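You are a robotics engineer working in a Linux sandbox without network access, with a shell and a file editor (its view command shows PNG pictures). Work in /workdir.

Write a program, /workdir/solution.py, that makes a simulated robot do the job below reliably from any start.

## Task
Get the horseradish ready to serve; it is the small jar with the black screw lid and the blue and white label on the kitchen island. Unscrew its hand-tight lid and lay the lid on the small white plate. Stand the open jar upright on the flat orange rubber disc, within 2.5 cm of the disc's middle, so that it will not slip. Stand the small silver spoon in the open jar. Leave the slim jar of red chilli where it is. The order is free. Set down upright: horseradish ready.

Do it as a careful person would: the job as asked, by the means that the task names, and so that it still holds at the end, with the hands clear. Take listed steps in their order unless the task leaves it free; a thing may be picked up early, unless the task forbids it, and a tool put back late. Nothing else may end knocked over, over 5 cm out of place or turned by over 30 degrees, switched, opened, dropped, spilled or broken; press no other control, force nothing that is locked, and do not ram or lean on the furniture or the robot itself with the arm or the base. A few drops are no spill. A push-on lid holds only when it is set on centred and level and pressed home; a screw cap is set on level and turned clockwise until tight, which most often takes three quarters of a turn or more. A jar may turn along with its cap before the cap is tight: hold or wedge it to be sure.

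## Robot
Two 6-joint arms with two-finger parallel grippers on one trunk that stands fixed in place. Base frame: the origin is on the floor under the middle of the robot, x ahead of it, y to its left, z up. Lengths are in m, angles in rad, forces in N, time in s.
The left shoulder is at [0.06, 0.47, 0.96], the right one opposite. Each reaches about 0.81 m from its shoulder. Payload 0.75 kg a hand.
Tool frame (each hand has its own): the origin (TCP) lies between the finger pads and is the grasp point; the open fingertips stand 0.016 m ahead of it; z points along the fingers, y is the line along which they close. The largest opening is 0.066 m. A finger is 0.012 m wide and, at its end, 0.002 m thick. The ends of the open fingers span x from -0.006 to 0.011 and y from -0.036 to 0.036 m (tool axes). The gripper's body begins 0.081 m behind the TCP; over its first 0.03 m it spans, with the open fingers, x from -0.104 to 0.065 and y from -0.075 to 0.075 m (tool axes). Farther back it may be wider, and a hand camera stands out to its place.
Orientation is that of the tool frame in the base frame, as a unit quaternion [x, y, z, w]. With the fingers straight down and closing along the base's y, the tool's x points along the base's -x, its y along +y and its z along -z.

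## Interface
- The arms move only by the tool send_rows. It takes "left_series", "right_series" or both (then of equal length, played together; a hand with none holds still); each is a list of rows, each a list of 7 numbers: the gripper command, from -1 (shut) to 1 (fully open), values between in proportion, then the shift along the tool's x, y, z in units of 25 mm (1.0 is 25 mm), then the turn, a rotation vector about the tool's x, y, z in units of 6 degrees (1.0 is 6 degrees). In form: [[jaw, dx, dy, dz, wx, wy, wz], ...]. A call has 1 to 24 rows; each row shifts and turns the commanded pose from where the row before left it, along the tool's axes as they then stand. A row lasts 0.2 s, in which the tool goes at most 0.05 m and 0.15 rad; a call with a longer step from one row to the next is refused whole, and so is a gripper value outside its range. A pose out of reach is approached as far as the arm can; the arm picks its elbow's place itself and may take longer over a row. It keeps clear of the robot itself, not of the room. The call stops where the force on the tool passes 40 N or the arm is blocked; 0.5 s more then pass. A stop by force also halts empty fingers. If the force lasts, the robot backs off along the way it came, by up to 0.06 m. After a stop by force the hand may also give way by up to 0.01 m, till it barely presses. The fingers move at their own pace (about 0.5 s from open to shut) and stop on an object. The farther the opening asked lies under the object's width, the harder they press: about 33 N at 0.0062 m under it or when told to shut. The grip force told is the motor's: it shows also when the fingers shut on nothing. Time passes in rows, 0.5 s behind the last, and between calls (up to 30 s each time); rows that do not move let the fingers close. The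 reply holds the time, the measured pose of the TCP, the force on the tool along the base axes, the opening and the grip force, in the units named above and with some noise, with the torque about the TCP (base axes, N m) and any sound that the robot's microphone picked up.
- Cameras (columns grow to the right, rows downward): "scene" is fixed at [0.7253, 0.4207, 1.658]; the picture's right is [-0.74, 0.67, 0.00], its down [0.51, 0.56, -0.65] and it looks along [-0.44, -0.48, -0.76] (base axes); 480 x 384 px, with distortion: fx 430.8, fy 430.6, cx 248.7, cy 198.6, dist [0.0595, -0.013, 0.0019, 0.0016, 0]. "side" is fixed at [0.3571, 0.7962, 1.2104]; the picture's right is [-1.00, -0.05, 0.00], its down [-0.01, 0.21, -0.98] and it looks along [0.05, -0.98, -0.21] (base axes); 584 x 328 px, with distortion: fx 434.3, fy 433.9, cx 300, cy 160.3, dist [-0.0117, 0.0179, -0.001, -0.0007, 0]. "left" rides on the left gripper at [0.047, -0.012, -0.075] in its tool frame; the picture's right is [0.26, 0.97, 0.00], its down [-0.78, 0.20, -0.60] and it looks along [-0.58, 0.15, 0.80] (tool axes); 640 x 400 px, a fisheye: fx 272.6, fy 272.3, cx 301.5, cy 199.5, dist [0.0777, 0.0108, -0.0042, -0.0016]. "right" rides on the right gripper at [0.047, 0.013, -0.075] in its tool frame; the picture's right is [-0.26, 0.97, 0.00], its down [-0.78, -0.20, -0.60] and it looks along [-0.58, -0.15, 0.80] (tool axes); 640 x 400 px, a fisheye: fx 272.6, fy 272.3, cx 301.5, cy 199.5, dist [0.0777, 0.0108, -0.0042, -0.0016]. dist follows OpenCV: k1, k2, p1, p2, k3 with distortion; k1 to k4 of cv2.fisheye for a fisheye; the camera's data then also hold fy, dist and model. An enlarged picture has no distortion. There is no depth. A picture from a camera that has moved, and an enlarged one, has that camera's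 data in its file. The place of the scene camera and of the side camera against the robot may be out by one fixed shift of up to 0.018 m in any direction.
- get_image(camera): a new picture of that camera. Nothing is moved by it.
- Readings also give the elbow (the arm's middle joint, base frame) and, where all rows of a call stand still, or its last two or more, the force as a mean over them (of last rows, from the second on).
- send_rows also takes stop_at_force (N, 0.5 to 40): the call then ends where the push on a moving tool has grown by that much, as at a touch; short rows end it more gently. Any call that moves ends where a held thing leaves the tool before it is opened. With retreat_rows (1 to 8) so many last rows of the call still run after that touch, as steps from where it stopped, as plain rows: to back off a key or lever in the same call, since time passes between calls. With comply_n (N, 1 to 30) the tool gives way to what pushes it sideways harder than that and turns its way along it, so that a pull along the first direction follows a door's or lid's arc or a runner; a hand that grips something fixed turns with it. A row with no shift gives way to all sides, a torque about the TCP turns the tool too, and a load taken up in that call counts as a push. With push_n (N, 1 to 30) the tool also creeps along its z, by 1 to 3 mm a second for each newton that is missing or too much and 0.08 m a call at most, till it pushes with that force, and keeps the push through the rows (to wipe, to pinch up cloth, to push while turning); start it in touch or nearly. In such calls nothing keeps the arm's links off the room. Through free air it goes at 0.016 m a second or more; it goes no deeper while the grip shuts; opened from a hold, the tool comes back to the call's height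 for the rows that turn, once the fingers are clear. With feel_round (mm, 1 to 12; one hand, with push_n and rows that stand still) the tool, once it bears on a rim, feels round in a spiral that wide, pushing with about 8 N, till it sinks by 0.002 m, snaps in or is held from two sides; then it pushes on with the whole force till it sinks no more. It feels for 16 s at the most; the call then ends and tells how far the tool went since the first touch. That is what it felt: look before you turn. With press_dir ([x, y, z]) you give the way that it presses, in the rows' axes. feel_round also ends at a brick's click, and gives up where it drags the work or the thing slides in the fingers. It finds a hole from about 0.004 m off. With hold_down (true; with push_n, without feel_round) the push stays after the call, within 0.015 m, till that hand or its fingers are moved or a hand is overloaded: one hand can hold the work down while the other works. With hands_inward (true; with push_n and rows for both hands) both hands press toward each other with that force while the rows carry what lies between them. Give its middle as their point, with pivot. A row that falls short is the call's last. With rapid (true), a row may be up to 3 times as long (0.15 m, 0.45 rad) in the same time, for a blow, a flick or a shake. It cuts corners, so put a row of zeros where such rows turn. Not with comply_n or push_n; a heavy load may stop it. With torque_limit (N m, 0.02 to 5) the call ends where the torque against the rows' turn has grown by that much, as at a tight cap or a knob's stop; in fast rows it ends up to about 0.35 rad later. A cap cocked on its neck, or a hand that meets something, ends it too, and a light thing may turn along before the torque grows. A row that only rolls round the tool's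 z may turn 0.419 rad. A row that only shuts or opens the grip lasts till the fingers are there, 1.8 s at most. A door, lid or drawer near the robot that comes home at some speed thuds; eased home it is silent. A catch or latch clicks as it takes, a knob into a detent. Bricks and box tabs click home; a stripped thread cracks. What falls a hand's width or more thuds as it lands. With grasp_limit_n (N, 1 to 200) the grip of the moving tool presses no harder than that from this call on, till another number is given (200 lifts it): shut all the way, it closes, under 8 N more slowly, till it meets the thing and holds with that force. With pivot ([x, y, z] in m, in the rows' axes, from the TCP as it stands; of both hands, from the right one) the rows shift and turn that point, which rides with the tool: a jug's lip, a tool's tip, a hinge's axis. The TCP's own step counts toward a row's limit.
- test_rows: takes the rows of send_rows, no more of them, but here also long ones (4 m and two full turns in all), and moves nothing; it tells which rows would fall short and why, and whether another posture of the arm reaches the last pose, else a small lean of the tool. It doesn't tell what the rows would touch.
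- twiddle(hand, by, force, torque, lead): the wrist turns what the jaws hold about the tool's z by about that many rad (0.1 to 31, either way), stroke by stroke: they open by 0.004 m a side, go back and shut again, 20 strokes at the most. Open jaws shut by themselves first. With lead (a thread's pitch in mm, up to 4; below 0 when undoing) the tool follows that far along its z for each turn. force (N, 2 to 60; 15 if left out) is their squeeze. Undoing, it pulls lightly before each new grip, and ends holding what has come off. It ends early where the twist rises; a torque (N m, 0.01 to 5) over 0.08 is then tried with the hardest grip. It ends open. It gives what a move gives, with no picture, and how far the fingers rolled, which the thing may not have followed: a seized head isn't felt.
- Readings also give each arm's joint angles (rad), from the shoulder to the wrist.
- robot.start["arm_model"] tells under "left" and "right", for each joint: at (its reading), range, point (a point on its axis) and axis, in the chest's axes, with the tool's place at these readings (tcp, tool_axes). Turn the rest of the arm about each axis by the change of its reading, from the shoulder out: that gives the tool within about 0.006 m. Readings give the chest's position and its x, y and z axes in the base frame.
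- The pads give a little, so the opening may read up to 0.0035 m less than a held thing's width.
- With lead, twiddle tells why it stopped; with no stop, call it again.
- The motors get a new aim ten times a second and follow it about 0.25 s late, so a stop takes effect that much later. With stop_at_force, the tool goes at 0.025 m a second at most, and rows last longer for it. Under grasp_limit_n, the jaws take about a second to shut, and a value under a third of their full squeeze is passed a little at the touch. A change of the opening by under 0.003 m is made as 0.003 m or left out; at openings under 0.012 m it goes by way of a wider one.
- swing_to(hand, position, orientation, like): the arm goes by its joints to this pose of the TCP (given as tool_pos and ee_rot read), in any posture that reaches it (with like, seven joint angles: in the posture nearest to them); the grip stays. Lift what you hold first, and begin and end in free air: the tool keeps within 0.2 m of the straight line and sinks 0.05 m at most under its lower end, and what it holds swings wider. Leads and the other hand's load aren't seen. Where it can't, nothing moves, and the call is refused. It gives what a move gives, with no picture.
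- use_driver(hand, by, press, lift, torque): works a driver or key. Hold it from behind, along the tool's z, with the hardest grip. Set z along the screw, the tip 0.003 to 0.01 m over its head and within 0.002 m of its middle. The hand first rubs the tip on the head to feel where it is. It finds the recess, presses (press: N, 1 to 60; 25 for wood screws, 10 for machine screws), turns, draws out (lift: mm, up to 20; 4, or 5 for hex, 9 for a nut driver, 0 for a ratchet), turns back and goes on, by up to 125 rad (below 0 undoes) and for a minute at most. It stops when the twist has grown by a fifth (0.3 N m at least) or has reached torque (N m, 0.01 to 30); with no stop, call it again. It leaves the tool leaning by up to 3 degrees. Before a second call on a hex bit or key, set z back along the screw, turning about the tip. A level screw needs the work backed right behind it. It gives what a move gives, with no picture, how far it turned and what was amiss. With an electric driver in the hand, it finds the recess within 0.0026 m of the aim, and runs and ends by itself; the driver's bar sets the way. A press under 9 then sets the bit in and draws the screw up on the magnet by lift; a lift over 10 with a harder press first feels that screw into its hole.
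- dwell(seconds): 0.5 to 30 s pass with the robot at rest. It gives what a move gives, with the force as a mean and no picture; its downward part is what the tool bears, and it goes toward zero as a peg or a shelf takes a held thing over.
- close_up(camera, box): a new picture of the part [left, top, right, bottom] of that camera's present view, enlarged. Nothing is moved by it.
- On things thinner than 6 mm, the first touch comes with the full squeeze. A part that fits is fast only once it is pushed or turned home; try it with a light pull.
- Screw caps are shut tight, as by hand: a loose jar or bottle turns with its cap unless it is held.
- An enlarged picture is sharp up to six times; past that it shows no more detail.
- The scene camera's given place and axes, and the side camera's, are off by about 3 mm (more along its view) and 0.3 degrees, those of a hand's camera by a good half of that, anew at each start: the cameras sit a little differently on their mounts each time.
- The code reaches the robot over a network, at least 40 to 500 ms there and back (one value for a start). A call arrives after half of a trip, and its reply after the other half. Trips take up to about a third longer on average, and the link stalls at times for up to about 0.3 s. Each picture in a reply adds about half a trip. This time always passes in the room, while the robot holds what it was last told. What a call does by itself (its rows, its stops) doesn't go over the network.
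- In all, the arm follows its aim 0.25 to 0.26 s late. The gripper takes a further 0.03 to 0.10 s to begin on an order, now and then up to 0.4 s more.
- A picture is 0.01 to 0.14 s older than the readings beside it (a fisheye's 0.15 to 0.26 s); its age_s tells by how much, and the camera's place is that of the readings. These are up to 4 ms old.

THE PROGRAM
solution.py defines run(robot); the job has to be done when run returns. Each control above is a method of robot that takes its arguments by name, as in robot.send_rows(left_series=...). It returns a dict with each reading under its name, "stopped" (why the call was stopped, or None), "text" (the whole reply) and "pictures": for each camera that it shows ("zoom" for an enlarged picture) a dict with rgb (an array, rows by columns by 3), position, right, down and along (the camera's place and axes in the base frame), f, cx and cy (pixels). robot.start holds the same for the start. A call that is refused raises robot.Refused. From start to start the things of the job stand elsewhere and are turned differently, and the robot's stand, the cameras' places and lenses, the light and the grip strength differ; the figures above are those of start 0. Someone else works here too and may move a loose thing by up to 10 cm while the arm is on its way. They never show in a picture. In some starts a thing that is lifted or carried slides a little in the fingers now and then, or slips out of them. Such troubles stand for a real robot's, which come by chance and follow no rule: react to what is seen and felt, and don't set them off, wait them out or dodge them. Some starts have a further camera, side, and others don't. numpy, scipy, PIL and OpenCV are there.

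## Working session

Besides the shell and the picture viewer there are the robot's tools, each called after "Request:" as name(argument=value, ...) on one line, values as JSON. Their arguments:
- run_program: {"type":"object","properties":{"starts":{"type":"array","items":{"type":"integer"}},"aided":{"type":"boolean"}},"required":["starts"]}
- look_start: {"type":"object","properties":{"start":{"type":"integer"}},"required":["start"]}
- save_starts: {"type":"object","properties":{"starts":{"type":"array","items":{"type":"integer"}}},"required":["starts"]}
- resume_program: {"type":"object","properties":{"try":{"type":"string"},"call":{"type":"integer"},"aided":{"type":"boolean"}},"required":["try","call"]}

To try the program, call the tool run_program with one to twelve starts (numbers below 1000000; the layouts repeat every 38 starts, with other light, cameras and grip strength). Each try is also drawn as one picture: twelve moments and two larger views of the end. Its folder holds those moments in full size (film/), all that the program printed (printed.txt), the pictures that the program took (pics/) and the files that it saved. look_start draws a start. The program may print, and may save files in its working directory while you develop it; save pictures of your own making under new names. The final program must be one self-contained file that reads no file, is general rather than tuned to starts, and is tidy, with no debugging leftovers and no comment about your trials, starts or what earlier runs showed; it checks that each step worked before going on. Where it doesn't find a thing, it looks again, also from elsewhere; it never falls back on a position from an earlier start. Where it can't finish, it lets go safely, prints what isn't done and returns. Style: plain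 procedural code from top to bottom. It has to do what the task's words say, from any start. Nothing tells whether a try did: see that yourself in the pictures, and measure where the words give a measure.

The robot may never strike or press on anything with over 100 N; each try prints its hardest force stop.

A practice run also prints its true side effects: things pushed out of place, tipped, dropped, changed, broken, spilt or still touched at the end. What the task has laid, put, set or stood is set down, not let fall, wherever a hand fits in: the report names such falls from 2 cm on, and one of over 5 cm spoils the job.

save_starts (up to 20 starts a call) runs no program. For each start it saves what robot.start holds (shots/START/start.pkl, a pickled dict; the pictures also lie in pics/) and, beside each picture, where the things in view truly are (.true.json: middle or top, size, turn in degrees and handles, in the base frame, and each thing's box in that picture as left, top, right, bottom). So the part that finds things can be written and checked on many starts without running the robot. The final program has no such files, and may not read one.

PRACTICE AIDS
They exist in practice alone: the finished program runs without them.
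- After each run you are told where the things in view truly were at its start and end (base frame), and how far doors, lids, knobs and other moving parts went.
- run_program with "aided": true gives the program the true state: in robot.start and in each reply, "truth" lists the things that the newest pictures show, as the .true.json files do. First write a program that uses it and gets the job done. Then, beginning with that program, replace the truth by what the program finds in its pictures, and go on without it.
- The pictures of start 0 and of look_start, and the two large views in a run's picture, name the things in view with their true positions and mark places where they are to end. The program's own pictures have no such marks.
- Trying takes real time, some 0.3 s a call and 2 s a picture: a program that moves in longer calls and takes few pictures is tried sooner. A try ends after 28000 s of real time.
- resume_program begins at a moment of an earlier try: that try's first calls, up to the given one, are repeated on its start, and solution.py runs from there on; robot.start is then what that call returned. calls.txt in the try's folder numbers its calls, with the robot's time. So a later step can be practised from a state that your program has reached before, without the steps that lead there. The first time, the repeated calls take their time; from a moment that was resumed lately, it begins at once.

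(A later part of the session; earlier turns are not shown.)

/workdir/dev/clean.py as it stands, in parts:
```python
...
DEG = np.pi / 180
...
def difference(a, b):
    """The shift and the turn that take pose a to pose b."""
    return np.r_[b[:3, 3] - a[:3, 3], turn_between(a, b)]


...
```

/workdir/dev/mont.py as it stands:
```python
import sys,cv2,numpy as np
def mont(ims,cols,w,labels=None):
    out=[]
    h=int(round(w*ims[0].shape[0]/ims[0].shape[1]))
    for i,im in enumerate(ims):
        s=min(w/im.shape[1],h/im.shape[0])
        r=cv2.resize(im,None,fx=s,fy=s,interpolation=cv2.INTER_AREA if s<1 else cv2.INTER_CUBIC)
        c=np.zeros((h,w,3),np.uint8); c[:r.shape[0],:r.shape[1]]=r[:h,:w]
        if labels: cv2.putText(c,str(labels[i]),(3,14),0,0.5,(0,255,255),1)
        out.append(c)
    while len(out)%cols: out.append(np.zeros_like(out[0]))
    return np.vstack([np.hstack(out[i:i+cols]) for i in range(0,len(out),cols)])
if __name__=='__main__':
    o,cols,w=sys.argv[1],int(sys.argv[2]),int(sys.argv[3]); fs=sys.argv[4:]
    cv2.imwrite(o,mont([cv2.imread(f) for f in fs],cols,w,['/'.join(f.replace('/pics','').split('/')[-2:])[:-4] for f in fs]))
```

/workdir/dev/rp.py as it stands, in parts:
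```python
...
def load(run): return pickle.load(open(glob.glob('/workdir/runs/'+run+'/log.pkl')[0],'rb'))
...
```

```bash
cd /workdir && cat src/c_filter.py src/d_motion.py
```

```text
# ---------------------------------------------------------------- what is where

def reading(s, hand):
    """The tool's pose as the motors tell it."""
    return frame(s["reply"][hand + "_tool_pos"], Rotation.from_quat(s["reply"][hand + "_ee_rot"]).as_matrix())


def opening(s, hand):
    return s["reply"][hand + "_opening"]


def where(s, name, poses=None):
    """The true pose of a hand or a thing in the base frame."""
    poses = poses or s["pose"]
    if name in HANDS:
        return reading(s, name) @ poses[name]
    holder = s["holder"].get(name)
    return where(s, holder, poses) @ poses[name] if holder else poses[name]


def known(s, name):
    return name in s["pose"] and (not s["holder"][name] or known(s, s["holder"][name]))


def carrier(s, name):
    """The hand that holds a thing, if any."""
    holder = s["holder"].get(name)
    return holder if holder is None or holder in HANDS else carrier(s, holder)


def capped(s):
    return s["holder"].get("lid") == "jar"


def spot(s, name):
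    return where(s, name)[:3, 3]


def camera_pose(s, view, poses=None):
    camera = view["camera"]
    mount = reading(s, camera) if camera in HANDS else frame(view["position"])
    return mount @ (poses or s["pose"])[camera] @ np.linalg.inv(mount) @ view["pose"]


def changed(s, change):
    return {name: nudged(pose, change[SLOT[name]]) if change[SLOT[name]].any() else pose
            for name, pose in s["pose"].items()}


def doubt(s, name, spread):
    """Widen the uncertainty of a pose by so much along and about each axis."""
    s["cov"][SLOT[name], SLOT[name]] += np.diag(np.square(spread))


def assume(s, name, pose, spread, holder=None):
    """Start afresh with a pose, in the base frame or in that of the hand that holds the thing."""
    s["pose"][name], s["holder"][name] = pose, holder
    s["cov"][SLOT[name], :] = s["cov"][:, SLOT[name]] = 0
    doubt(s, name, spread)


def resting(name, spread):
    """The uncertainty of a thing that lies level somewhere within spread."""
    return [spread, spread, 0.002 if name == "lid" else 0.0004, 0.003, 0.003, 8 * spread if name == "spoon" else 0.001]


def take(s, hand, name):
    """Note that a hand has shut on a thing."""
    assume(s, name, np.linalg.inv(where(s, hand)) @ where(s, name), np.repeat([0.002, 2 * DEG], 3), hand)


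def leave(s, name, floor, spread=0.002):
    """Note that a thing now stands free at a given height."""
    pose = where(s, name)
    axes = turn(UP * heading_of(pose[:3, 0]))
    assume(s, name, frame([pose[0, 3], pose[1, 3], floor], axes), resting(name, spread))


def shape_of(s, name):
    return "open jar" if name == "jar" and not capped(s) else name


def follow(s, view, name):
    """Fit a thing near where it is expected."""
    def seen_at(change):
        poses = changed(s, change)
        return np.linalg.inv(camera_pose(s, view, poses)) @ where(s, name, poses)

    shape, guess = shape_of(s, name), seen_at(np.zeros(len(s["cov"])))
    if guess[2, 3] < 0.01:
        return None
    points = np.vstack([part[1] for part in outline(view, shape, guess)])
    if sample(view["usable"], pixels(view, placed(guess, points)), 0).mean() < 0.35:
        return None
    slope = np.stack([difference(guess, seen_at(1e-4 * unit)) for unit in np.eye(len(s["cov"]))], 1) / 1e-4
    return trace(view, shape, guess, slope @ s["cov"] @ slope.T + np.diag(np.repeat([0.001, 0.5 * DEG], 3) ** 2))


def seek(s, view, name):
    """Search for a thing, within a hand's breadth of where it was or else everywhere, and start afresh with it."""
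    mark, rise = ("lid", LID_SEAT) if name == "jar" and capped(s) else (name, 0.0)
    shape, camera = shape_of(s, mark), camera_pose(s, view)
    wobble = np.sqrt(np.diag(s["cov"])[SLOT[view["camera"]]][3:].max())
    spread = np.repeat([0.012 if name == "chilli" else 0.005, wobble + DEG], 3)
    for pose in candidates(view, shape, camera, TABLE + rise):
        if known(s, name) and np.linalg.norm((pose[:3, 3] - spot(s, name))[:2]) > 0.13:
            continue
        fit = trace(view, shape, np.linalg.inv(camera) @ pose, np.diag(spread ** 2))
        if fit is not None:
            assume(s, name, shifted(pose, -UP * rise), resting(name, 0.05))
            return {mark: fit}
    return {}


def look(s, camera, *wanted):
    """Take a picture and update all that it shows; tells whether the wanted things were found."""
    view = make_view(s, camera, s["robot"].get_image(camera=camera)["pictures"][camera])
    for hand in HANDS:
        posture = joints_now(s, hand)
        travelled = min(np.abs(posture - s["posture"][hand]).max(), 1.0)
        doubt(s, hand, np.repeat([0.0002 + 0.003 * travelled, (0.1 + 1.3 * travelled) * DEG], 3))
        s["posture"][hand] = posture
    fits = {name: follow(s, view, name) for name in BULK if known(s, name)}
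    fits = {name: fit for name, fit in fits.items() if fit is not None}

    def shown(name):
        return name in fits or (name == "jar" and capped(s) and "lid" in fits)

    for name in wanted:
        if not shown(name) and not carrier(s, name):
            fits.update(seek(s, view, name))

    def misses(trial):
        poses = changed(s, trial)
        to_camera = np.linalg.inv(camera_pose(s, view, poses))
        return np.concatenate([
            np.sum((pixels(view, placed(to_camera @ where(s, name, poses), fit["points"])) - fit["spots"])
                   * fit["normals"], 1) for name, fit in fits.items()]) / 1.5

    if fits:
        information = np.linalg.inv(s["cov"])
        change, _ = solve(misses, information, np.zeros(len(information)), 5.0)
        change, gained = solve(misses, information, change, 0.6)
        s["pose"], s["cov"] = changed(s, change), np.linalg.inv(information + gained)
    return all(shown(name) for name in wanted)


# ---------------------------------------------------------------- the arms

def arm_of(start, hand):
    """Link lengths and joint ranges from the robot's own model."""
    model = start["arm_model"][hand]
    shoulder, elbow, wrist = (np.array(model["point"][k]) for k in (1, 3, 5))
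    upper, lower = np.linalg.norm(elbow - shoulder), np.linalg.norm(wrist - elbow)
    return {
        "side": 1 if hand == "left" else -1, "shoulder": shoulder + start["chest position"],
        "upper": upper, "lower": lower, "hand": np.linalg.norm(model["tcp"] - wrist),
        "crank": model["at"][3] - np.arccos((elbow - shoulder) @ (wrist - elbow) / (upper * lower)),
        "range": np.delete(model["range"], 2, 0),
        # How far a joint's aim must lead it against friction, going down and going up.
        "lead": np.array([[-3, 3], [-38, 0], [-14, 2], [-3, 3], [-6, 2], [-3, 3]]) / 1000,
    }


def forward(arm, joints):
    heading, rise, bend = -arm["side"] * joints[0], np.pi / 2 - arm["crank"] - joints[1], joints[2] - arm["crank"]
    forearm = pointing(heading, bend - rise)
    axes = forearm @ Rotation.from_euler("ZYZ", joints[3:] * [-arm["side"], 1, -arm["side"]]).as_matrix()
    return frame(arm["shoulder"] + arm["upper"] * pointing(heading, -rise)[:, 2] + arm["lower"] * forearm[:, 2]
                 + arm["hand"] * axes[:, 2], axes)


def inverse(arm, pose, near=None):
    """Joint angles for a pose, nearest to given ones; an arm that falls short comes out straight."""
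    wrist = pose[:3, 3] - arm["hand"] * pose[:3, 2] - arm["shoulder"]
    upper, lower = arm["upper"], arm["lower"]
    bend = np.arccos(np.clip((wrist @ wrist - upper ** 2 - lower ** 2) / (2 * upper * lower), -1, 1))
    rise = np.arctan2(wrist[2], np.hypot(*wrist[:2])) + np.arctan2(lower * np.sin(bend), upper + lower * np.cos(bend))
    rest = pointing(heading_of(wrist), bend - rise).T @ pose[:3, :3]
    angles = np.array([-arm["side"] * np.arctan2(rest[1, 2], rest[0, 2]), np.arccos(np.clip(rest[2, 2], -1, 1)),
                       -arm["side"] * np.arctan2(rest[2, 1], -rest[2, 0])])
    if near is not None:
        options = [near[3:] + (option - near[3:] + np.pi) % (2 * np.pi) - np.pi
                   for option in (angles, angles * [1, -1, 1] + [np.pi, 0, np.pi])]
        angles = min(options, key=lambda option: np.abs(option - near[3:]).sum())
    return np.r_[-arm["side"] * heading_of(wrist), np.pi / 2 - arm["crank"] - rise, bend + arm["crank"], angles]


def joints_now(s, hand):
    return inverse(s["arm"][hand], reading(s, hand), np.delete(s["reply"][hand + "_joint angles"], 2))


def room(arm, joints):
    """How far (rad) the joints are from their ends and from a stretched elbow."""
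    return min((joints - arm["range"][:, 0]).min(), (arm["range"][:, 1] - joints).min(), joints[2] - arm["crank"] - 0.2)


def ease(s, hand, poses):
    """The least room that the joints have at any of these true poses, a straight wrist counting as none."""
    arm, unbiased = s["arm"][hand], np.linalg.inv(s["pose"][hand])
    postures = [inverse(arm, pose @ unbiased) for pose in poses]
    return min(min(room(arm, joints), joints[4] - 0.1) for joints in postures)


def send(s, hand, aims):
    """Play commanded poses as rows; tells whether they all ran."""
    rows = []
    for aim in aims:
        last = s["aim"][hand]
        change = np.r_[aim[:3, 3] - last[:3, 3], turn_between(last, aim)]
        count = int(max(np.linalg.norm(change[:3]) / 0.045, np.linalg.norm(change[3:]) / 0.14)) + 1
        for k in range(count):
            axes = nudged(last, change * k / count)[:3, :3]
            rows.append([s["jaw"][hand], *(axes.T @ change[:3] / count / 0.025), *(axes.T @ change[3:] / count / (6 * DEG))])
        s["aim"][hand] = aim
    for first in range(0, len(rows), 24):
        s["reply"] = s["robot"].send_rows(**{hand + "_series": np.array(rows[first:first + 24]).tolist()})
        if s["reply"]["stopped"] or "as far as the arm can" in s["reply"]["text"]:
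            s["aim"][hand] = forward(s["arm"][hand], joints_now(s, hand) + s["arm"][hand]["lead"].mean(1))
            return False
    return True


def move(s, hand, *goals, step=0.015, touching=False):
    """Go straight through true poses; tells whether the move ran to its end.

    Each joint's aim leads it by its friction and ends midway between the two leads, so that
    the arm does not creep on. A move that touches nothing also learns these leads.
    """
    arm, pose, joints = s["arm"][hand], reading(s, hand), joints_now(s, hand)
    lead = arm["lead"].mean(1)
    anchor, way, aims = joints, np.full(6, -1), []
    for goal in goals:
        goal = goal @ np.linalg.inv(s["pose"][hand])
        change = difference(pose, goal)
        count = int(max(np.linalg.norm(change[:3]) / step, np.linalg.norm(change[3:]) / (6 * step))) + 1
        for k in range(1, count + 1):
            ahead = inverse(arm, nudged(pose, change * k / count), joints)
            moving = np.abs(ahead - anchor) > 0.0008
            way, anchor = np.where(moving, ahead > anchor, way), np.where(moving, ahead, anchor)
            lead = np.where(moving, arm["lead"][np.arange(6), way], lead)
            if not aims:
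                aims.append(joints + lead)
            aims.append(ahead + lead)
            joints = ahead
        pose = goal
    aims += [aims[-1], aims[-1], joints + arm["lead"].mean(1)]
    floor = arm["range"][:, 0] + [0, 0, arm["crank"] + 0.05, 0, 0, 0] + 0.01
    if not send(s, hand, [forward(arm, np.clip(aim, floor, arm["range"][:, 1] - 0.01)) for aim in aims]):
        return False
    if not touching and room(arm, joints) > 0:
        short = np.clip(joints - joints_now(s, hand), -0.012, 0.012) * (way >= 0)
        arm["lead"] += short[:, None] * np.where(way[:, None] == [0, 1], 0.6, 0.2)
    return True


def settle(s, hand, goal, within=0.001, step=0.015):
    """Move to a true pose in free air and correct what friction leaves."""
    for attempt in range(6):
        now = where(s, hand)
        if np.linalg.norm(turn_between(now, goal)) < 0.8 * DEG:
            if np.linalg.norm(now[:3, 3] - goal[:3, 3]) < within:
                break
            if attempt:
                goal = frame(goal[:3, 3], now[:3, :3])
        if not move(s, hand, goal, step=step):
            return False
    return True


def load_points(s, hand):
    """Points on what a hand carries, in its own frame."""
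    points = [np.zeros((0, 3))]
    for name, (radius, _) in BULK.items():
        if s["holder"].get(name) == hand:
            own = np.linspace([-radius, 0, 0], [radius, 0, 0], 7) if name == "spoon" else ring(radius, 0, 12)
            points.append(placed(s["pose"][name], own))
    return np.vstack(points)


def height_over(s, hand, points, margin, *ignored):
    """How high the lowest of some points is over the table and the things that come within margin sideways."""
    heights = points[:, 2] - TABLE
    for name, (radius, height) in BULK.items():
        if known(s, name) and carrier(s, name) != hand and name not in ignored:
            offsets = points - spot(s, name)
            near = np.hypot(offsets[:, 0], offsets[:, 1]) < radius + margin
            heights = np.where(near, np.minimum(heights, offsets[:, 2] - height), heights)
    return heights.min()


def merit(s, hand, poses, *touched):
    """How well a hand can take up these poses: 1 with ease, below 0 not at all."""
    points = np.vstack([placed(pose, both_sides(GRIPPER)) for pose in poses])
    return min(ease(s, hand, poses) / 0.25, (height_over(s, hand, points, 0.012, *touched) - 0.002) / 0.008, 1.0)


def travel(s, hand, goal, margin=0.035, step=0.03):
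    """Go by the joints to a true pose, keeping the gripper and its load a margin over all else on the way."""
    arm, bias = s["arm"][hand], s["pose"][hand]
    first, last = joints_now(s, hand), inverse(arm, goal @ np.linalg.inv(bias))
    stride = max(np.abs(last - first).max() / 6, np.linalg.norm(goal[:3, 3] - spot(s, hand)))
    poses = [forward(arm, joints) @ bias for joints in np.linspace(first, last, int(stride / (0.7 * step)) + 2)]
    points = np.vstack([both_sides(GRIPPER), both_sides(FINGERTIPS), load_points(s, hand)])
    rises = np.array([margin - height_over(s, hand, placed(pose, points), margin + 0.01) for pose in poses])
    places = np.array([pose[:2, 3] for pose in poses])
    rises = (rises - np.linalg.norm(places - places[:, None], axis=2)).max(1).clip(0)
    return move(s, hand, *[shifted(pose, UP * rise) for pose, rise in zip(poses, rises)], goal, step=step)


def set_jaws(s, hand, width):
    s["jaw"][hand] = float(np.clip(2 * width / FULL_OPENING - 1, -1, 1))
    send(s, hand, [s["aim"][hand]])
    return opening(s, hand)
```

```bash
cd /workdir && cat src/e_task.py
```

```text
# ---------------------------------------------------------------- finding things

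def viewpoint(s, hand, index):
    x, y, z, heading, pitch = VIEWPOINTS[index]
    side = s["arm"][hand]["side"]
    return frame([x, side * y, z], pointing(side * heading * DEG, pitch * DEG))


def free(s, hand):
    return hand not in s["holder"].values()


def find(s, hand, name):
    """Look for a thing from where the hand is, then from one viewpoint after another."""
    if look(s, hand, name):
        return
    for index in range(len(VIEWPOINTS)):
        for eye in sorted(HANDS, key=lambda other: other != hand):
            if free(s, eye) and travel(s, eye, viewpoint(s, eye, index)) and look(s, eye, name):
                return
    if not look(s, "scene", name):
        raise Trouble(f"the {name} is not to be seen")


def survey(s):
    look(s, "scene", "plate", "disc", "spoon")
    for hand, names in (("right", ("jar", "plate", "chilli")), ("left", ("disc", "chilli"))):
        travel(s, hand, viewpoint(s, hand, 0))
        look(s, hand, *names)
    for hand, name in (("right", "jar"), ("right", "plate"), ("left", "disc")):
        if not known(s, name):
            find(s, hand, name)


def close_in(s, hand, name, grasp, offsets):
    """Near a thing in stages, looking at each; grasp gives the hand's pose for the thing's. False if it has gone."""
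    expected = spot(s, name)
    travel(s, hand, shifted(grasp(where(s, name)), offsets[0]))
    for offset in offsets[1:]:
        if not look(s, hand, name) or np.linalg.norm(spot(s, name) - expected) > 0.02:
            return False
        if not settle(s, hand, shifted(grasp(where(s, name)), offset), 0.001 + 0.05 * np.linalg.norm(offset)):
            return False
    return True


# ---------------------------------------------------------------- holding things

def holds(s, hand, name):
    low, high = GRIP_WIDTH[name]
    return low < opening(s, hand) < high


def shut_on(s, hand, name):
    set_jaws(s, hand, 0)
    if holds(s, hand, name):
        take(s, hand, name)
    return holds(s, hand, name)


def still_holds(s, hand, name):
    """Whether a carried thing is still in the hand; if not, it has to be found anew."""
    if not holds(s, hand, name):
        del s["pose"][name], s["holder"][name]
        set_jaws(s, hand, FULL_OPENING)
        return False
    doubt(s, name, [0.003, 0.0005, 0.003, 0.5 * DEG, 4 * DEG, 0.5 * DEG])
    look(s, hand)
    return True


def upright_at(s, hand, name, foot, heading):
    """The hand's pose, along a heading, in which the round thing that it holds stands upright on foot."""
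    axes = leaning(where(s, name)[:3, 2]) @ where(s, hand)[:3, :3]
    axes = turn(UP * (heading + np.pi / 2 - heading_of(axes[:, 1]))) @ axes
    return frame(foot - axes @ s["pose"][name][:3, 3], axes)


def press_down(s, hand):
    """Lower a hand till it lags behind its aim, as it does once its load stands on something."""
    for _ in range(3):
        goal = shifted(where(s, hand), -UP * 0.012)
        if not move(s, hand, goal, step=0.004, touching=True) or spot(s, hand)[2] - goal[2, 3] > 0.005:
            break


def set_down(s, hand, name, support, height):
    """Carry a round thing low over the table and stand it on the middle of another; False if that failed."""
    def best_pose(rise):
        foot = spot(s, support) + UP * height
        now = heading_of(where(s, hand)[:3, 1]) - np.pi / 2
        options = []
        for heading in now + np.arange(-90, 91, 5) * DEG:
            for short in (0.0, 0.006, 0.012):
                pose = upright_at(s, hand, name, foot - short * level(heading), heading)
                options.append((merit(s, hand, [pose], support) - 0.05 * abs(heading - now) - 40 * short, pose))
        return shifted(max(options, key=lambda option: option[0])[1], UP * rise)

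    for _ in range(4):
        expected = spot(s, support)
        travel(s, hand, best_pose(0.012), margin=0.012, step=0.015)
        if not still_holds(s, hand, name):
            return False
        look(s, "scene", support)
        if np.linalg.norm(spot(s, support) - expected) < 0.008:
            break
    settle(s, hand, best_pose(0.005), 0.002)
    press_down(s, hand)
    if not holds(s, hand, name):
        return still_holds(s, hand, name)
    let_go(s, hand, name, spot(s, support)[2] + height)
    return True


def let_go(s, hand, name, floor):
    move(s, hand, where(s, hand), touching=True)
    set_jaws(s, hand, GRIP_WIDTH[name][1] + 0.008)
    leave(s, name, floor)


def back_off(s, hand):
    """Draw the open fingers back along themselves and a little up."""
    pose = where(s, hand)
    back = -pose[:3, 2]
    move(s, hand, shifted(pose, 0.03 * back), shifted(pose, 0.075 * back + UP * 0.02))
    set_jaws(s, hand, FULL_OPENING)


# ---------------------------------------------------------------- the jar and its lid

def jar_grasp(jar, heading, pitch=29 * DEG, height=0.031):
    return frame(jar[:3, 3] + UP * height, pointing(heading, pitch))


def lid_grasp(lid, heading, pitch):
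    axes = pointing(heading, pitch)
    return frame(lid[:3, 3], leaning(UP, lid[:3, 2])) @ frame(UP * 0.0075 - 0.009 * axes[:, 2], axes)


def grip_jar(s, hand, heading, *style):
    """Shut a hand on the standing jar from the side; False if the jar was not where expected."""
    offsets = [UP * up - back * level(heading) for back, up in ((0.10, 0.055), (0.052, 0.012), (0, 0))]
    if close_in(s, hand, "jar", lambda jar: jar_grasp(jar, heading, *style), offsets) and shut_on(s, hand, "jar"):
        return True
    set_jaws(s, hand, FULL_OPENING)
    back_off(s, hand)
    return False


def plan_unscrewing(s, foot):
    """The merit of the best way to open a jar at foot: the left hand's heading and the right hand's stroke."""
    options = []
    for heading in np.arange(-135, -40, 5) * DEG:
        grasp = jar_grasp(frame(foot), heading)
        steady = merit(s, "left", [grasp, shifted(grasp, UP * 0.012 - 0.052 * level(heading))], "jar", "lid")
        for first, last, pitch in ((-30, 30, 65), (-36, 20, 65), (-32, 24, 57), (-36, 10, 57), (-36, 6, 50)):
            stroke = heading + np.pi + np.array([first, last]) * DEG
            poses = [lid_grasp(frame(foot + UP * (LID_SEAT + up)), end, pitch * DEG) for end in stroke for up in (0, 0.025)]
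            cost = 0.008 * (95 - last - pitch) + 0.1 * abs(heading + np.pi / 2)
            options.append((min(steady, ease(s, "right", poses) / 0.25) - cost, heading, stroke, pitch * DEG))
    return max(options, key=lambda option: option[0])


def lid_comes_off(s):
    """Pull lightly on the gripped lid while the left hand keeps the jar down."""
    start = where(s, "right")
    gap = start[2, 3] - spot(s, "left")[2]
    for needed in (0.005, 0.014):
        move(s, "right", shifted(where(s, "right"), UP * 0.013), step=0.006, touching=True)
        if spot(s, "right")[2] - spot(s, "left")[2] - gap < needed:
            move(s, "right", start, step=0.006, touching=True)
            return False
    return True


def reseat_jar(s, heading):
    """Let the jar stand by itself and take a fresh grip on it."""
    let_go(s, "left", "jar", TABLE)
    doubt(s, "jar", resting("jar", 0.003))
    if look(s, "left", "jar"):
        settle(s, "left", jar_grasp(where(s, "jar"), heading))
    if not shut_on(s, "left", "jar"):
        return False
    press_down(s, "left")
    return True


def open_jar(s):
    """Hold the jar down with the left hand and turn the lid off, stroke by stroke, with the right."""
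    find(s, "right", "jar")
    _, heading, stroke, pitch = plan_unscrewing(s, spot(s, "jar"))
    travel(s, "right", shifted(lid_grasp(where(s, "lid"), stroke[0], pitch), UP * 0.055 - 0.04 * level(stroke[0])))
    expected = spot(s, "jar")
    if not look(s, "right", "jar") or np.linalg.norm(spot(s, "jar") - expected) > 0.02:
        return
    if not grip_jar(s, "left", heading):
        return
    press_down(s, "left")
    look(s, "left")
    settle(s, "right", shifted(lid_grasp(where(s, "lid"), stroke[0], pitch), UP * 0.022), 0.002)
    for count in range(16):
        for _ in range(3):
            look(s, "right")
            goal = lid_grasp(where(s, "lid"), stroke[0], pitch)
            error = np.linalg.norm(goal[:3, 3] - spot(s, "right"))
            settle(s, "right", goal, 0.0015)
            if error < 0.008:
                break
        set_jaws(s, "right", 0)
        if holds(s, "right", "lid"):
            lid, hand = where(s, "lid"), where(s, "right")
            grip = np.linalg.inv(lid) @ hand
            arc = [lid @ frame(np.zeros(3), turn(UP * angle)) @ grip for angle in np.linspace(0, stroke[1] - stroke[0], 13)]
            move(s, "right", *arc[1:], touching=True)
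            if count >= 2 and holds(s, "right", "lid") and lid_comes_off(s):
                assume(s, "lid", np.linalg.inv(grip), np.repeat([0.002, 2 * DEG], 3), "right")
                return
            set_jaws(s, "right", FULL_OPENING)
            move(s, "right", *arc[::-1], step=0.025)
        else:
            set_jaws(s, "right", FULL_OPENING)
        doubt(s, "jar", [0.002, 0.001, 0.003, DEG, 2.5 * DEG, DEG])
        doubt(s, "lid", [0.0002, 0.0002, 0.0007, 0.003, 0.003, 0])
        for hand in HANDS:
            doubt(s, hand, np.repeat([0.001, 0.5 * DEG], 3))
        look(s, "left")
        slid = difference(where(s, "left"), jar_grasp(where(s, "jar"), heading))
        if np.linalg.norm(slid[:2]) > 0.006 or where(s, "jar")[2, 2] < np.cos(4 * DEG):
            if not reseat_jar(s, heading):
                return
            look(s, "left")
    raise Trouble("the lid does not come off")


def lay_lid(s):
    if still_holds(s, "right", "lid") and set_down(s, "right", "lid", "plate", PLATE_WELL):
        back_off(s, "right")
        look(s, "right", "lid")


def stand_jar(s):
    if set_down(s, "left", "jar", "disc", DISC[1][1]):
        back_off(s, "left")
        look(s, "left", "jar")


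# ---------------------------------------------------------------- the spoon

def spoon_grasp(spoon, pitch):
    """The fingertips on the table either side of the handle's end, leaning toward the bowl."""
    axes = pointing(heading_of(spoon[:3, 0]), pitch)
    return frame(placed(spoon, [-0.048, 0, 0]) - axes @ [0.005, 0, 0.014] + UP * 0.003 * np.cos(pitch), axes)


def spoon_in_jar_pose(s, grip, heading, lean, height):
    """The hand's pose that has the spoon lean along a heading, its tip at a height on the way into the jar."""
    axes = pointing(heading, np.pi / 2 - lean)
    spoon = frame(np.zeros(3), np.column_stack([axes[:, 2], -axes[:, 1], axes[:, 0]]))
    tip = spot(s, "jar") + UP * height + level(heading) * 0.007 * max(0, 1 - height / 0.086)
    return shifted(spoon, tip - placed(spoon, SPOON[0])) @ np.linalg.inv(grip)


def plan_spoon_way(s, grip):
    """The merit, heading and lean of the best way to put a spoon that is held so into the jar."""
    options = []
    for heading in np.arange(-110, 31, 5) * DEG:
        for lean in np.array([0, 5, 10, 15]) * DEG:
            poses = [spoon_in_jar_pose(s, grip, heading, lean, height) for height in (0.006, 0.05, 0.1)]
            options.append((merit(s, "left", poses, "jar") - 0.5 * lean - 0.05 * abs(heading + 60 * DEG), heading, lean))
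    return max(options)


def pick_spoon(s):
    """Pinch the end of the spoon's handle so that it can be stood in the jar."""
    if not known(s, "spoon"):
        find(s, "left", "spoon")
    options = []
    for pitch in np.array([55, 62, 69, 76]) * DEG:
        grasp = spoon_grasp(where(s, "spoon"), pitch)
        onward = plan_spoon_way(s, np.linalg.inv(grasp) @ where(s, "spoon"))[0]
        options.append((min(merit(s, "left", [grasp, shifted(grasp, UP * 0.03)], "spoon"), onward) + 0.4 * pitch, pitch))
    pitch = max(options)[1]
    behind = -where(s, "spoon")[:3, 0]
    offsets = [UP * 0.075 + 0.02 * behind, UP * 0.025, UP * 0.005]
    if not close_in(s, "left", "spoon", lambda spoon: spoon_grasp(spoon, pitch), offsets):
        find(s, "left", "spoon")
        return False
    set_jaws(s, "left", 0.03)
    press_down(s, "left")
    move(s, "left", shifted(where(s, "left"), -UP * 0.002), touching=True)
    look(s, "left")
    if not shut_on(s, "left", "spoon"):
        set_jaws(s, "left", 0.03)
        back_off(s, "left")
        return False
    move(s, "left", shifted(where(s, "left"), UP * 0.02), step=0.008)
    return still_holds(s, "left", "spoon")


def stand_spoon(s):
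    if not pick_spoon(s):
        return
    _, heading, lean = plan_spoon_way(s, s["pose"]["spoon"])

    def pose_at(height):
        return spoon_in_jar_pose(s, s["pose"]["spoon"], heading, lean, height)

    travel(s, "left", shifted(pose_at(0.1), -0.05 * level(heading)), margin=0.025, step=0.02)
    for height in (0.1, 0.095):
        if not still_holds(s, "left", "spoon"):
            return
        look(s, "right")
        settle(s, "left", pose_at(height))
    if not still_holds(s, "left", "spoon"):
        return
    settle(s, "left", pose_at(0.09))
    move(s, "left", *[pose_at(height) for height in (0.07, 0.05)], step=0.006, touching=True)
    look(s, "left")
    look(s, "right")
    move(s, "left", *[pose_at(height) for height in (0.03, 0.005)], step=0.006, touching=True)
    look(s, "left")
    set_jaws(s, "left", 0.03)
    del s["pose"]["spoon"], s["holder"]["spoon"]
    back_off(s, "left")
    look(s, "left")
    look(s, "right")


# ---------------------------------------------------------------- the job

def new_state(robot):
    s = {"robot": robot, "reply": robot.start, "pose": {}, "holder": {},
         "cov": np.eye(6 * len(BODIES)) * 1e-6, "jaw": {hand: 1.0 for hand in HANDS},
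         "arm": {hand: arm_of(robot.start, hand) for hand in HANDS}}
    s["aim"] = {hand: reading(s, hand) for hand in HANDS}
    s["posture"] = {hand: joints_now(s, hand) for hand in HANDS}
    for hand in HANDS:
        assume(s, hand, np.eye(4), np.repeat([0.004, 2.5 * DEG], 3))
    assume(s, "scene", np.eye(4), np.repeat([0.008, 0.3 * DEG], 3))
    assume(s, "lid", frame(UP * LID_SEAT), np.repeat([0.0003, 0.003], 3), "jar")
    return s


def run(robot):
    s = new_state(robot)
    survey(s)
    for _ in range(3):
        if capped(s):
            open_jar(s)
    lay_lid(s)
    travel(s, "right", viewpoint(s, "right", 0))
    look(s, "right", "disc")
    stand_jar(s)
    look(s, "right")
    travel(s, "left", viewpoint(s, "left", 0))
    look(s, "left")
    stand_spoon(s)
    travel(s, "left", viewpoint(s, "left", 0))
    look(s, "left")
    look(s, "scene")
```

```bash
cd /workdir && cat dev/hook.py dev/build.sh dev/rp.py dev/b1.py dev/ov2.py; nproc; free -g
```

```text
# ======== development hook ========
import pickle as _pk, copy as _cp, time as _tm, traceback as _tb
np.set_printoptions(precision=1, suppress=True, linewidth=200)
_LOG = []
_f = lambda v: '[' + ' '.join('%.1f' % x for x in v) + ']'
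_TRUE = {'horseradish jar': ('jar', 0.043), 'lid': ('lid', 0.0065), 'rubber jar ring': ('disc', 0.0015), 'coffee spoon': ('spoon', 0.003), 'small plate': ('plate', 0.011), 'herb jar': ('chilli', 0.042)}
def _wrap():
    g = globals(); o = dict(g)
    cur = {'n': 0}
    class Spy:
        def __init__(self, robot): self._r = robot; self.start = robot.start; self.Refused = robot.Refused
        def __getattr__(self, name):
            f = getattr(self._r, name)
            def call(**kw):
                r = f(**kw); cur['n'] += 1; cur['last'] = r
                if r.get('stopped'): print('   >> #%d STOP' % cur['n'], r['stopped'])
                for line in r['text'].split('\n'):
                    k = line.split(':')[0]
                    if name != 'get_image' and name != 'close_up' and line.strip() and not k.endswith(('_pos', '_rot', 'force', 'torque', 'opening', 'angles', 'elbow', 'axes', 'position', 'truth', 'time_s', 'z of')):
                        print('   >> #%d' % cur['n'], line[:200])
                return r
            return call
    def believable(shape, fit, *a):
        ok = o['believable'](shape, fit, *a)
        if 'fits' in cur: cur['fits'].append((shape, ok, fit))
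        return ok
    def look(s, camera, *wanted, **kw):
        snap = _cp.deepcopy({k: v for k, v in s.items() if k not in ('robot', 'reply')})
        snap['reply'] = {k: v for k, v in s['reply'].items() if k != 'pictures'}
        cur['fits'] = []
        out = o['look'](s, camera, *wanted, **kw)
        truth = cur['last'].get('truth')
        _LOG.append(dict(s=snap, camera=camera, wanted=wanted, kw=kw, pic=list(cur['last']['pictures'].values())[0], fits=cur['fits'], after=_cp.deepcopy(s['pose']), holder=dict(s['holder']), truth=truth, call=cur['n']))
        b = s['pose'][camera]
        txt = ' '.join('%s%s%s' % (n.replace('open ', 'o')[:5], '+' if ok else '-', '/'.join('%.0f' % (100 * q) for q in f['quality']) if f else '') for n, ok, f in cur['fits'])
        pos = ' '.join(n + _f(spot(s, n) * 1000) for n in wanted if known(s, n))
        err = ''
        if isinstance(truth, dict): truth = truth.get('things', sum([v for v in truth.values() if isinstance(v, list)], []))
        for t in truth or []:
            n, h = _TRUE.get(t['name'], (None, 0))
            if n in ('jar', 'lid', 'spoon') and known(s, n) and (carrier(s, n) or n in wanted or n == 'jar'):
                err += ' %s%s t%s' % (n, _f((placed(where(s, n), [0, 0, h]) - t['centre']) * 1000), t.get('tilt'))
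        print('L%d #%d t%.0f %s %s | %s | b%s | %s%s' % (len(_LOG) - 1, cur['n'], s['reply']['time_s'], camera, '' if out else 'MISSED ' + str(wanted), txt, _f(difference(np.eye(4), b) * np.repeat([1000, 1 / DEG], 3)), pos, ' ERR' + err if err else ''))
        return out
    def send(s, hand, aims, **kw):
        ok = o['send'](s, hand, aims, **kw)
        r = s['reply']; other = HANDS[hand == 'left']
        if VERBOSE: print('      #%d' % cur['n'], hand, len(aims), 'at', _f(spot(s, hand) * 1000), 'op %.1f' % (1000 * r[hand + '_opening']), 'other', _f(spot(s, other) * 1000), 'op %.1f' % (1000 * r[other + '_opening']))
        return ok
    def settle(s, hand, goal, *a, **kw):
        n = cur['n']; ok = o['settle'](s, hand, goal, *a, **kw)
        now = where(s, hand)
        if VERBOSE or not ok or cur['n'] - n > 4: print('   settle', hand, ok, 'calls', cur['n'] - n, 'err', _f((now[:3, 3] - goal[:3, 3]) * 1000), _f(turn_between(goal, now) / DEG))
        return ok
    def traced(name):
        def call(s, *a, **kw):
            print('== %s' % name, *[x for x in a if isinstance(x, str)], '#%d' % cur['n'])
            if name in SNAP: _LOG.append(dict(step=name, call=cur['n'], s=_cp.deepcopy({k: v for k, v in s.items() if k not in ('robot', 'reply')})))
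            return o[name](s, *a, **kw)
        return call
    def shown(name):
        def call(s, *a, **kw):
            r = o[name](s, *a, **kw)
            print('   %s ->' % name, r if not isinstance(r, tuple) else ['%.2f' % r[0]] + [np.round(np.array(x) / DEG) for x in r[1:] if np.size(x) < 4])
            return r
        return call
    def run(robot):
        t0 = _tm.time()
        try:
            spy = Spy(robot)
            if RESUME:
                import base64, zlib
                s = _pk.loads(zlib.decompress(base64.b64decode(RESUME[0]))); s['robot'] = spy; s['reply'] = robot.start; cur['n'] = RESUME[1]
                g['new_state'] = lambda robot: s
                g['survey'] = lambda s: None
            o['run'](spy)
        except Exception:
            print(_tb.format_exc())
        finally:
            print('calls', cur['n'], 'real %.0f s' % (_tm.time() - t0), 'cpu %.0f' % _tm.process_time())
            _pk.dump(_LOG, open('log.pkl', 'wb'))
    SNAP = ('open_jar', 'lay_lid', 'stand_jar', 'stand_spoon', 'pick_lid', 'check')
    for name in SNAP + ('find', 'reseat_jar', 'grip_jar', 'pick_spoon', 'move_jar', 'turn_spoon', 'give_up'):
        if name in o: g[name] = traced(name)
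    for name in ('plan_unscrewing', 'plan_spoon_way', 'lid_comes_off', 'shut_on', 'set_down', 'close_in'):
        if name in o: g[name] = shown(name)
    g.update(look=look, send=send, settle=settle, run=run, believable=believable)
_wrap()
#!/bin/bash
# usage: build.sh [final|quiet|verbose] [run folder, call number of a step to resume at]
cd /workdir
cat src/*.py > dev/clean.py
if [ "$1" = final ]; then cp dev/clean.py solution.py
else { cat dev/clean.py; echo; [ "$1" = verbose ] && echo "VERBOSE = True" || echo "VERBOSE = False"
if [ -n "$2" ]; then python3 -c "
import pickle,zlib,base64
e=[e for e in pickle.load(open('runs/$2/log.pkl','rb')) if 'step' in e and e['call']==$3][0]
print('RESUME = (%r, %d)'%(base64.b64encode(zlib.compress(pickle.dumps(e['s']))).decode(),$3))"; else echo "RESUME = None"; fi
cat dev/hook.py; } > solution.py; fi
python3 -m py_compile solution.py && rm -rf __pycache__
"""Replay helpers: load the current source and a run's log."""
import pickle,glob,copy,sys,os
sys.path.insert(0,'/workdir/dev')
exec(''.join(open(f).read() for f in sorted(glob.glob('/workdir/src/*.py'))))
from mont import mont
np.set_printoptions(precision=1,suppress=True,linewidth=200)
def load(run): return pickle.load(open(glob.glob('/workdir/runs/'+run+'/log.pkl')[0],'rb'))
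class Fake:
    def __init__(s,e): s.e=e
    def get_image(s,camera): return dict(s.e['s']['reply'],pictures={camera:s.e['pic']})
def state(e):
    s=copy.deepcopy(e['s']); s['robot']=Fake(e); return s
def draw(view,items,box=None,k=3,gamma=0.6):
    im=(255*(view['rgb'][...,::-1]/255.)**gamma).astype(np.uint8)
    x0,y0,x1,y1=box or (0,0,im.shape[1],im.shape[0])
    im=cv2.resize(im[y0:y1,x0:x1],None,fx=k,fy=k,interpolation=cv2.INTER_CUBIC)
    for sp,col in items:
        for p in sp:
            if np.isfinite(p).all() and np.abs(p).max()<5000: cv2.circle(im,(int((p[0]-x0+.5)*k),int((p[1]-y0+.5)*k)),1,col,-1)
    return im
def model(view,shape,pose): return np.vstack([pixels(view,placed(pose,p[1])) for p in outline(view,shape,pose)])
"""True hand errors per picture, with the things at their true places."""
from rp import *
import rp
from p1 import truth
def true_bias(e,k,init):
    s=state(e); T=truth(k); cam=e['camera']
    now={}
    for t in (e['truth'] or []):
        n={'horseradish jar':'jar','lid':'lid','rubber jar ring':'disc','coffee spoon':'spoon','small plate':'plate','herb jar':'chilli'}.get(t['name'])
        if n: now[n]=t
    s['pose']={h:s['pose'][h] for h in HANDS+('scene',)}; s['holder']={h:None for h in s['pose']}
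    s['cov']=np.eye(len(s['cov']))*1e-8
    for n,h in (('plate',.011),('disc',.0015),('jar',.043),('lid',.0065),('spoon',.003),('chilli',.042)):
        if n in now and (n!='spoon' or now[n]['centre'][2]<.905) and not now[n].get('tilt'):
            assume(s,n,frame(np.array(now[n]['centre'])-UP*h,turn(UP*(now[n]['yaw']*DEG if n=='spoon' else 0))),np.repeat([.0005,.002],3))
    if 'jar' in s['pose'] and 'lid' in s['pose'] and abs(spot(s,'lid')[2]-spot(s,'jar')[2]-.076)<.006:
        assume(s,'lid',np.linalg.inv(where(s,'jar'))@where(s,'lid'),np.repeat([.0005,.002],3),'jar')
    s['posture']={h:joints_now(s,h) for h in HANDS}
    assume(s,cam,init,np.repeat([.006,3*DEG],3)); look(s,cam)
    assume(s,cam,s['pose'][cam],np.repeat([.004,1.5*DEG],3)); look(s,cam)
    return s['pose'][cam],np.sqrt(np.diag(s['cov'])[SLOT[cam]]),joints_now(s,cam)
if __name__=='__main__':
    for run in sys.argv[1:]:
        L=load(run.replace('_','_start')); k=int(run.split('_')[1]); out=[]
        for hand in HANDS:
            last=None
            for i,e in enumerate(L):
                if e.get('camera')!=hand: continue
                q=joints_now(e['s'],hand)
                if last is not None and np.abs(q-last).max()<0.04: continue
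                last=q
                b,sd,q=true_bias(e,k,frame([0,0,0],e['after'][hand][:3,:3]))
                if sd[3:].max()<1*DEG:
                    print(run,hand[0],'%2d'%i,'q',np.round(q/DEG),'b',difference(np.eye(4),b)*np.repeat([1000,1/DEG],3),'sd %.1f %.1f'%(sd[:3].max()*1000,sd[3:].max()/DEG))
                    out.append((hand,i,q,b,sd,e['s']['arm'][hand]))
        pickle.dump(out,open('bias_%s.pkl'%run,'wb'))
"""ov2.py out cols width run:index[:box] ... overlays the estimates after each look (green) and the matched edges (red ok / blue refused)."""
from rp import *
def overlay(e,box=None,k=1,raw=False):
    s=state(e); v=make_view(s,e['camera'],e['pic']); s['pose']=e['after']; s['holder']=e['holder']; items=[]
    for n in BULK:
        if known(s,n) and not raw:
            P=np.linalg.inv(camera_pose(s,v))@where(s,n)
            if P[2,3]>0.01: items.append((model(v,shape_of(s,n),P),(0,255,0)))
    if not raw: items+=[(f['spots'],(0,0,255) if ok else (255,80,0)) for n,ok,f in e['fits'] if f]
    if isinstance(box,str):
        P=np.linalg.inv(camera_pose(s,v))@where(s,box); sp=model(v,shape_of(s,box),P); c=(sp.min(0)+sp.max(0))/2; h=max(np.ptp(sp,axis=0).max()*0.7,30)
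        H,W=v['usable'].shape; h=int(min(h,H/2)); x=int(np.clip(c[0],h,W-h)); y=int(np.clip(c[1],h,H-h)); box=(x-h,y-h,x+h,y+h); k=k*400/(2*h)
    return draw(v,items,box,k,0.8)
if __name__=='__main__':
    ims=[]; labs=[]; cache={}; w=int(sys.argv[3])
    for a in sys.argv[4:]:
        raw=a.endswith('!'); p=a.rstrip('!').split(':')
        if p[0] not in cache: cache[p[0]]=load(p[0].replace('_','_start'))
        for i in p[1].split(','):
            ims.append(overlay(cache[p[0]][int(i)],p[2] if len(p)>2 else None,w/400 if len(p)>2 else w/640,raw)); labs.append(p[0]+':'+i)
    cv2.imwrite(sys.argv[1],mont(ims,int(sys.argv[2]),w,labs))
2
               total        used        free      shared  buff/cache   available
Mem:               3           0           3           0           0           3
Swap:              0           0           0
```

```bash
cd /workdir/dev && python3 - <<'E'
import pickle,glob,numpy as np
from rp import *
for f in sorted(glob.glob('bias_007_*.pkl')):
    print(f)
    for hand,i,q,b,sd,arm in pickle.load(open(f,'rb')):
        print(' ',hand[0],'%2d'%i,'q',np.round(q/DEG),'b',difference(np.eye(4),b)*np.repeat([1000,1/DEG],3),'sd %.1f %.1f'%(sd[:3].max()*1000,sd[3:].max()/DEG))
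E
ls ../runs; ls ../shots | head -50
```

```text
bias_007_0.pkl
  l  2 q [ 30.  -7.  90.  10.  70. -21.] b [ 0.1 -1.1  1.6 -0.6 -1.9 -1.4] sd 2.8 0.6
  l  6 q [ 39.  27.  83.  65.  48. -90.] b [ 5.1  1.8 -2.5 -0.7 -0.8 -0.7] sd 1.5 0.6
  l  7 q [ 44.  37.  77.  71.  42. -93.] b [ 8.4  3.5 -3.4  1.3 -0.6  0.9] sd 1.2 0.8
  l 28 q [ 32.  36.  69.  62.  38. -77.] b [-0.1  2.2 -3.9 -1.4 -0.8 -1.2] sd 3.4 0.7
  l 30 q [ 30.  -7.  89.  11.  72. -22.] b [-5.  -0.8 -1.8 -0.5 -0.8 -1.8] sd 2.5 0.5
  l 32 q [ 22.  18.  80.  12.  78. -72.] b [-0.9  1.4  3.6 -1.4 -1.3 -1.6] sd 1.7 0.5
  l 33 q [ 25.  21.  85.  13.  70. -71.] b [-1.4  1.9  4.4 -0.5 -1.7 -1.9] sd 1.1 0.4
  l 34 q [ 24.  23.  87.  15.  66. -73.] b [-1.1  1.2  2.8  0.2 -1.3 -2. ] sd 1.2 0.5
  l 43 q [37. 41. 62. 79. 25. 93.] b [-2.6 -0.6  0.   1.4  1.2 -1.5] sd 3.9 0.9
  l 44 q [34. 25. 81. 86. 28. 84.] b [-0.1 -1.7 -4.   1.5 -0.  -1.8] sd 0.9 0.3
  l 46 q [ 31.  -7.  90.   9.  69. -22.] b [ 0.7  1.1  0.1 -0.4 -1.8 -1.3] sd 3.4 0.5
  r  1 q [ 31.  -7.  90.  10.  70. -20.] b [ 0.3  1.8 -7.2 -0.9 -1.2  5.4] sd 1.6 0.3
  r  5 q [ 42.   8.  86.   7.  62. -26.] b [ 2.1  2.4 -7.7 -1.1 -1.5  6. ] sd 1.2 0.5
  r  9 q [ 44.  16.  81.   6.  59. -24.] b [ 1.3  2.1 -4.9 -0.8 -1.5  5.3] sd 0.8 0.6
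  r 20 q [ 37.  30.  57.  23.  90. -89.] b [-0.   2.3 -2.5  0.9 -1.2  4.7] sd 2.1 0.6
  r 23 q [  15.   32.   57.   24.   98. -109.] b [-1.2  1.5 -5.5  1.   0.1  5.4] sd 1.1 0.5
  r 24 q [ 30.  -5.  90.  11.  69. -26.] b [ 0.3  5.3 -5.9  0.  -1.3  5.5] sd 1.5 0.3
bias_007_14.pkl
  l  6 q [ 50.  29.  81.  58.  20. -64.] b [ 6.3 -8.4 -2.8  1.  -0.4  4. ] sd 2.4 0.7
  l  7 q [ 51.  40.  70.  52.  16. -55.] b [  4.5 -12.7   0.5   0.2  -0.5   4.1] sd 1.7 0.6
  l 11 q [ 47.  30.  80.  60.  24. -66.] b [11.4 -4.7 -6.9  2.9  0.4  5. ] sd 1.9 0.7
  l 12 q [ 49.  42.  66.  60.  22. -65.] b [  6.8 -10.7   1.7   0.6   0.3   4.4] sd 1.5 0.7
  l 16 q [ 47.  30.  80.  64.  23. -70.] b [ 7.7 -8.5 -2.7  1.3  0.4  4.2] sd 1.9 0.7
  l 17 q [ 50.  46.  60.  54.  23. -58.] b [  5.3 -11.    2.8   0.4  -0.    4.1] sd 1.6 0.7
  r  1 q [ 31.  -7.  90.  10.  70. -20.] b [ 0.2 -0.5  0.5  1.6  1.9 -6.4] sd 1.3 0.3
  r  5 q [ 26.  14.  79.  23.  72. -51.] b [ 1.9  1.2  1.7  0.4  3.2 -5.4] sd 1.1 0.3
  r 10 q [ 27.  12.  81.  22.  68. -45.] b [ 2.   1.5  1.3  0.8  3.1 -5.7] sd 1.1 0.3
  r 19 q [ 30.  -8.  92.  11.  66. -15.] b [ 0.  -1.   0.8  1.7  1.7 -6.6] sd 1.3 0.3
bias_007_5.pkl
  l  2 q [ 31.  -7.  89.  10.  70. -20.] b [ 1.3 -5.9 -1.6  1.  -3.4 -2.2] sd 3.2 0.6
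  l  5 q [ 32.  -5.  88.   6.  72. -17.] b [ 1.3 -2.9  2.2  1.8 -3.3 -1.8] sd 2.8 0.6
  l 10 q [  25.   38.   64.   59.   82. -102.] b [-8.9  2.2 -4.3 -3.8 -3.  -1.5] sd 3.1 0.7
  l 14 q [  26.   31.   79.   61.   73. -103.] b [-8.6  2.9 -2.5 -3.6 -3.4 -2.2] sd 3.6 0.8
  l 38 q [ 31.  -4.  86.  10.  74. -20.] b [-2.3 -3.1 -3.1  1.6 -2.6 -2.3] sd 2.2 0.5
  l 40 q [ 10.  11.  92.  12.  74. -83.] b [-4.3  1.2  2.7 -0.6 -4.1 -2.5] sd 1.4 0.4
  l 51 q [ 25.  25.  92. 106.  32.  61.] b [-2.2 -3.7 -1.   4.3 -0.7 -5.3] sd 3.8 0.8
  l 52 q [ 21.  11. 105. 101.  36.  64.] b [ -1.3 -11.5  -9.    2.8   1.4  -3.4] sd 2.4 0.6
  r  1 q [ 31.  -6.  89.   9.  70. -20.] b [-0.3 -0.5 -1.5 -1.1  1.4  2.8] sd 1.9 0.4
  r  4 q [ 32.  -7.  92.   9.  67. -23.] b [ 0.5 -0.6 -0.5 -1.2  1.1  2.9] sd 1.9 0.4
  r  6 q [ 35. -10.  84.  -9.  92.  25.] b [-1.1  0.5 -0.9  0.7  1.5  1. ] sd 3.1 0.6
  r  9 q [ 57.  25.  62. -10.  68.  20.] b [ 4.2 -7.  -3.9 -0.6  1.9  2.5] sd 0.9 0.2
  r 13 q [55. 23. 67. -6. 64.  8.] b [ 4.8 -5.3 -4.5 -0.9  1.9  2.9] sd 1.0 0.2
  r 28 q [ 46.  41.  37.  21.  86. -61.] b [ 2.9  3.6 -0.9 -0.7 -0.8  3.4] sd 3.6 1.0
  r 31 q [ 25.  29.  62.  25.  82. -84.] b [ 3.2  0.6 -7.4 -1.9 -1.1  2. ] sd 1.1 0.4
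  r 32 q [ 32.  -6.  90.   7.  70. -21.] b [ 0.5 -1.  -0.8 -1.2  1.3  2.8] sd 1.8 0.4
bias_007_9.pkl
  l  2 q [ 30.  -7.  90.  10.  70. -21.] b [ 1.8  0.  -3.2  1.3 -0.6  1.8] sd 3.5 0.5
  r  1 q [ 32.  -5.  89.   8.  69. -19.] b [ -5.2   2.9 -16.1  -6.8  -6.2   4.6] sd 1.5 0.3
  r  6 q [ 31.  19.  77.  17.  53. -46.] b [  0.9 -12.3 -23.5  -2.5  -7.9   7. ] sd 1.4 0.8
  r  9 q [ 38.  20.  74.   2.  59. -24.] b [  2.9  -4.6 -17.1  -5.6  -6.3   6.7] sd 1.3 0.7
  r 12 q [ 39.  28.  63.   2.  59. -18.] b [  1.1  -7.3 -16.7  -6.   -5.3   6.8] sd 0.9 0.4
  r 14 q [ 37.  -2.  86.  -2.  76. -16.] b [  1.    4.8 -10.2  -7.7  -5.6   3.4] sd 1.3 0.3
003_start0
004_start0
004_start1
004_start9
005_start0
005_start9
006_start0
007_start0
007_start14
007_start5
007_start9
0
1
10
11
12
13
14
15
16
17
18
19
2
20
21
22
23
24
25
26
27
28
29
3
30
31
32
33
34
35
36
37
38
39
4
5
6
7
8
9
```

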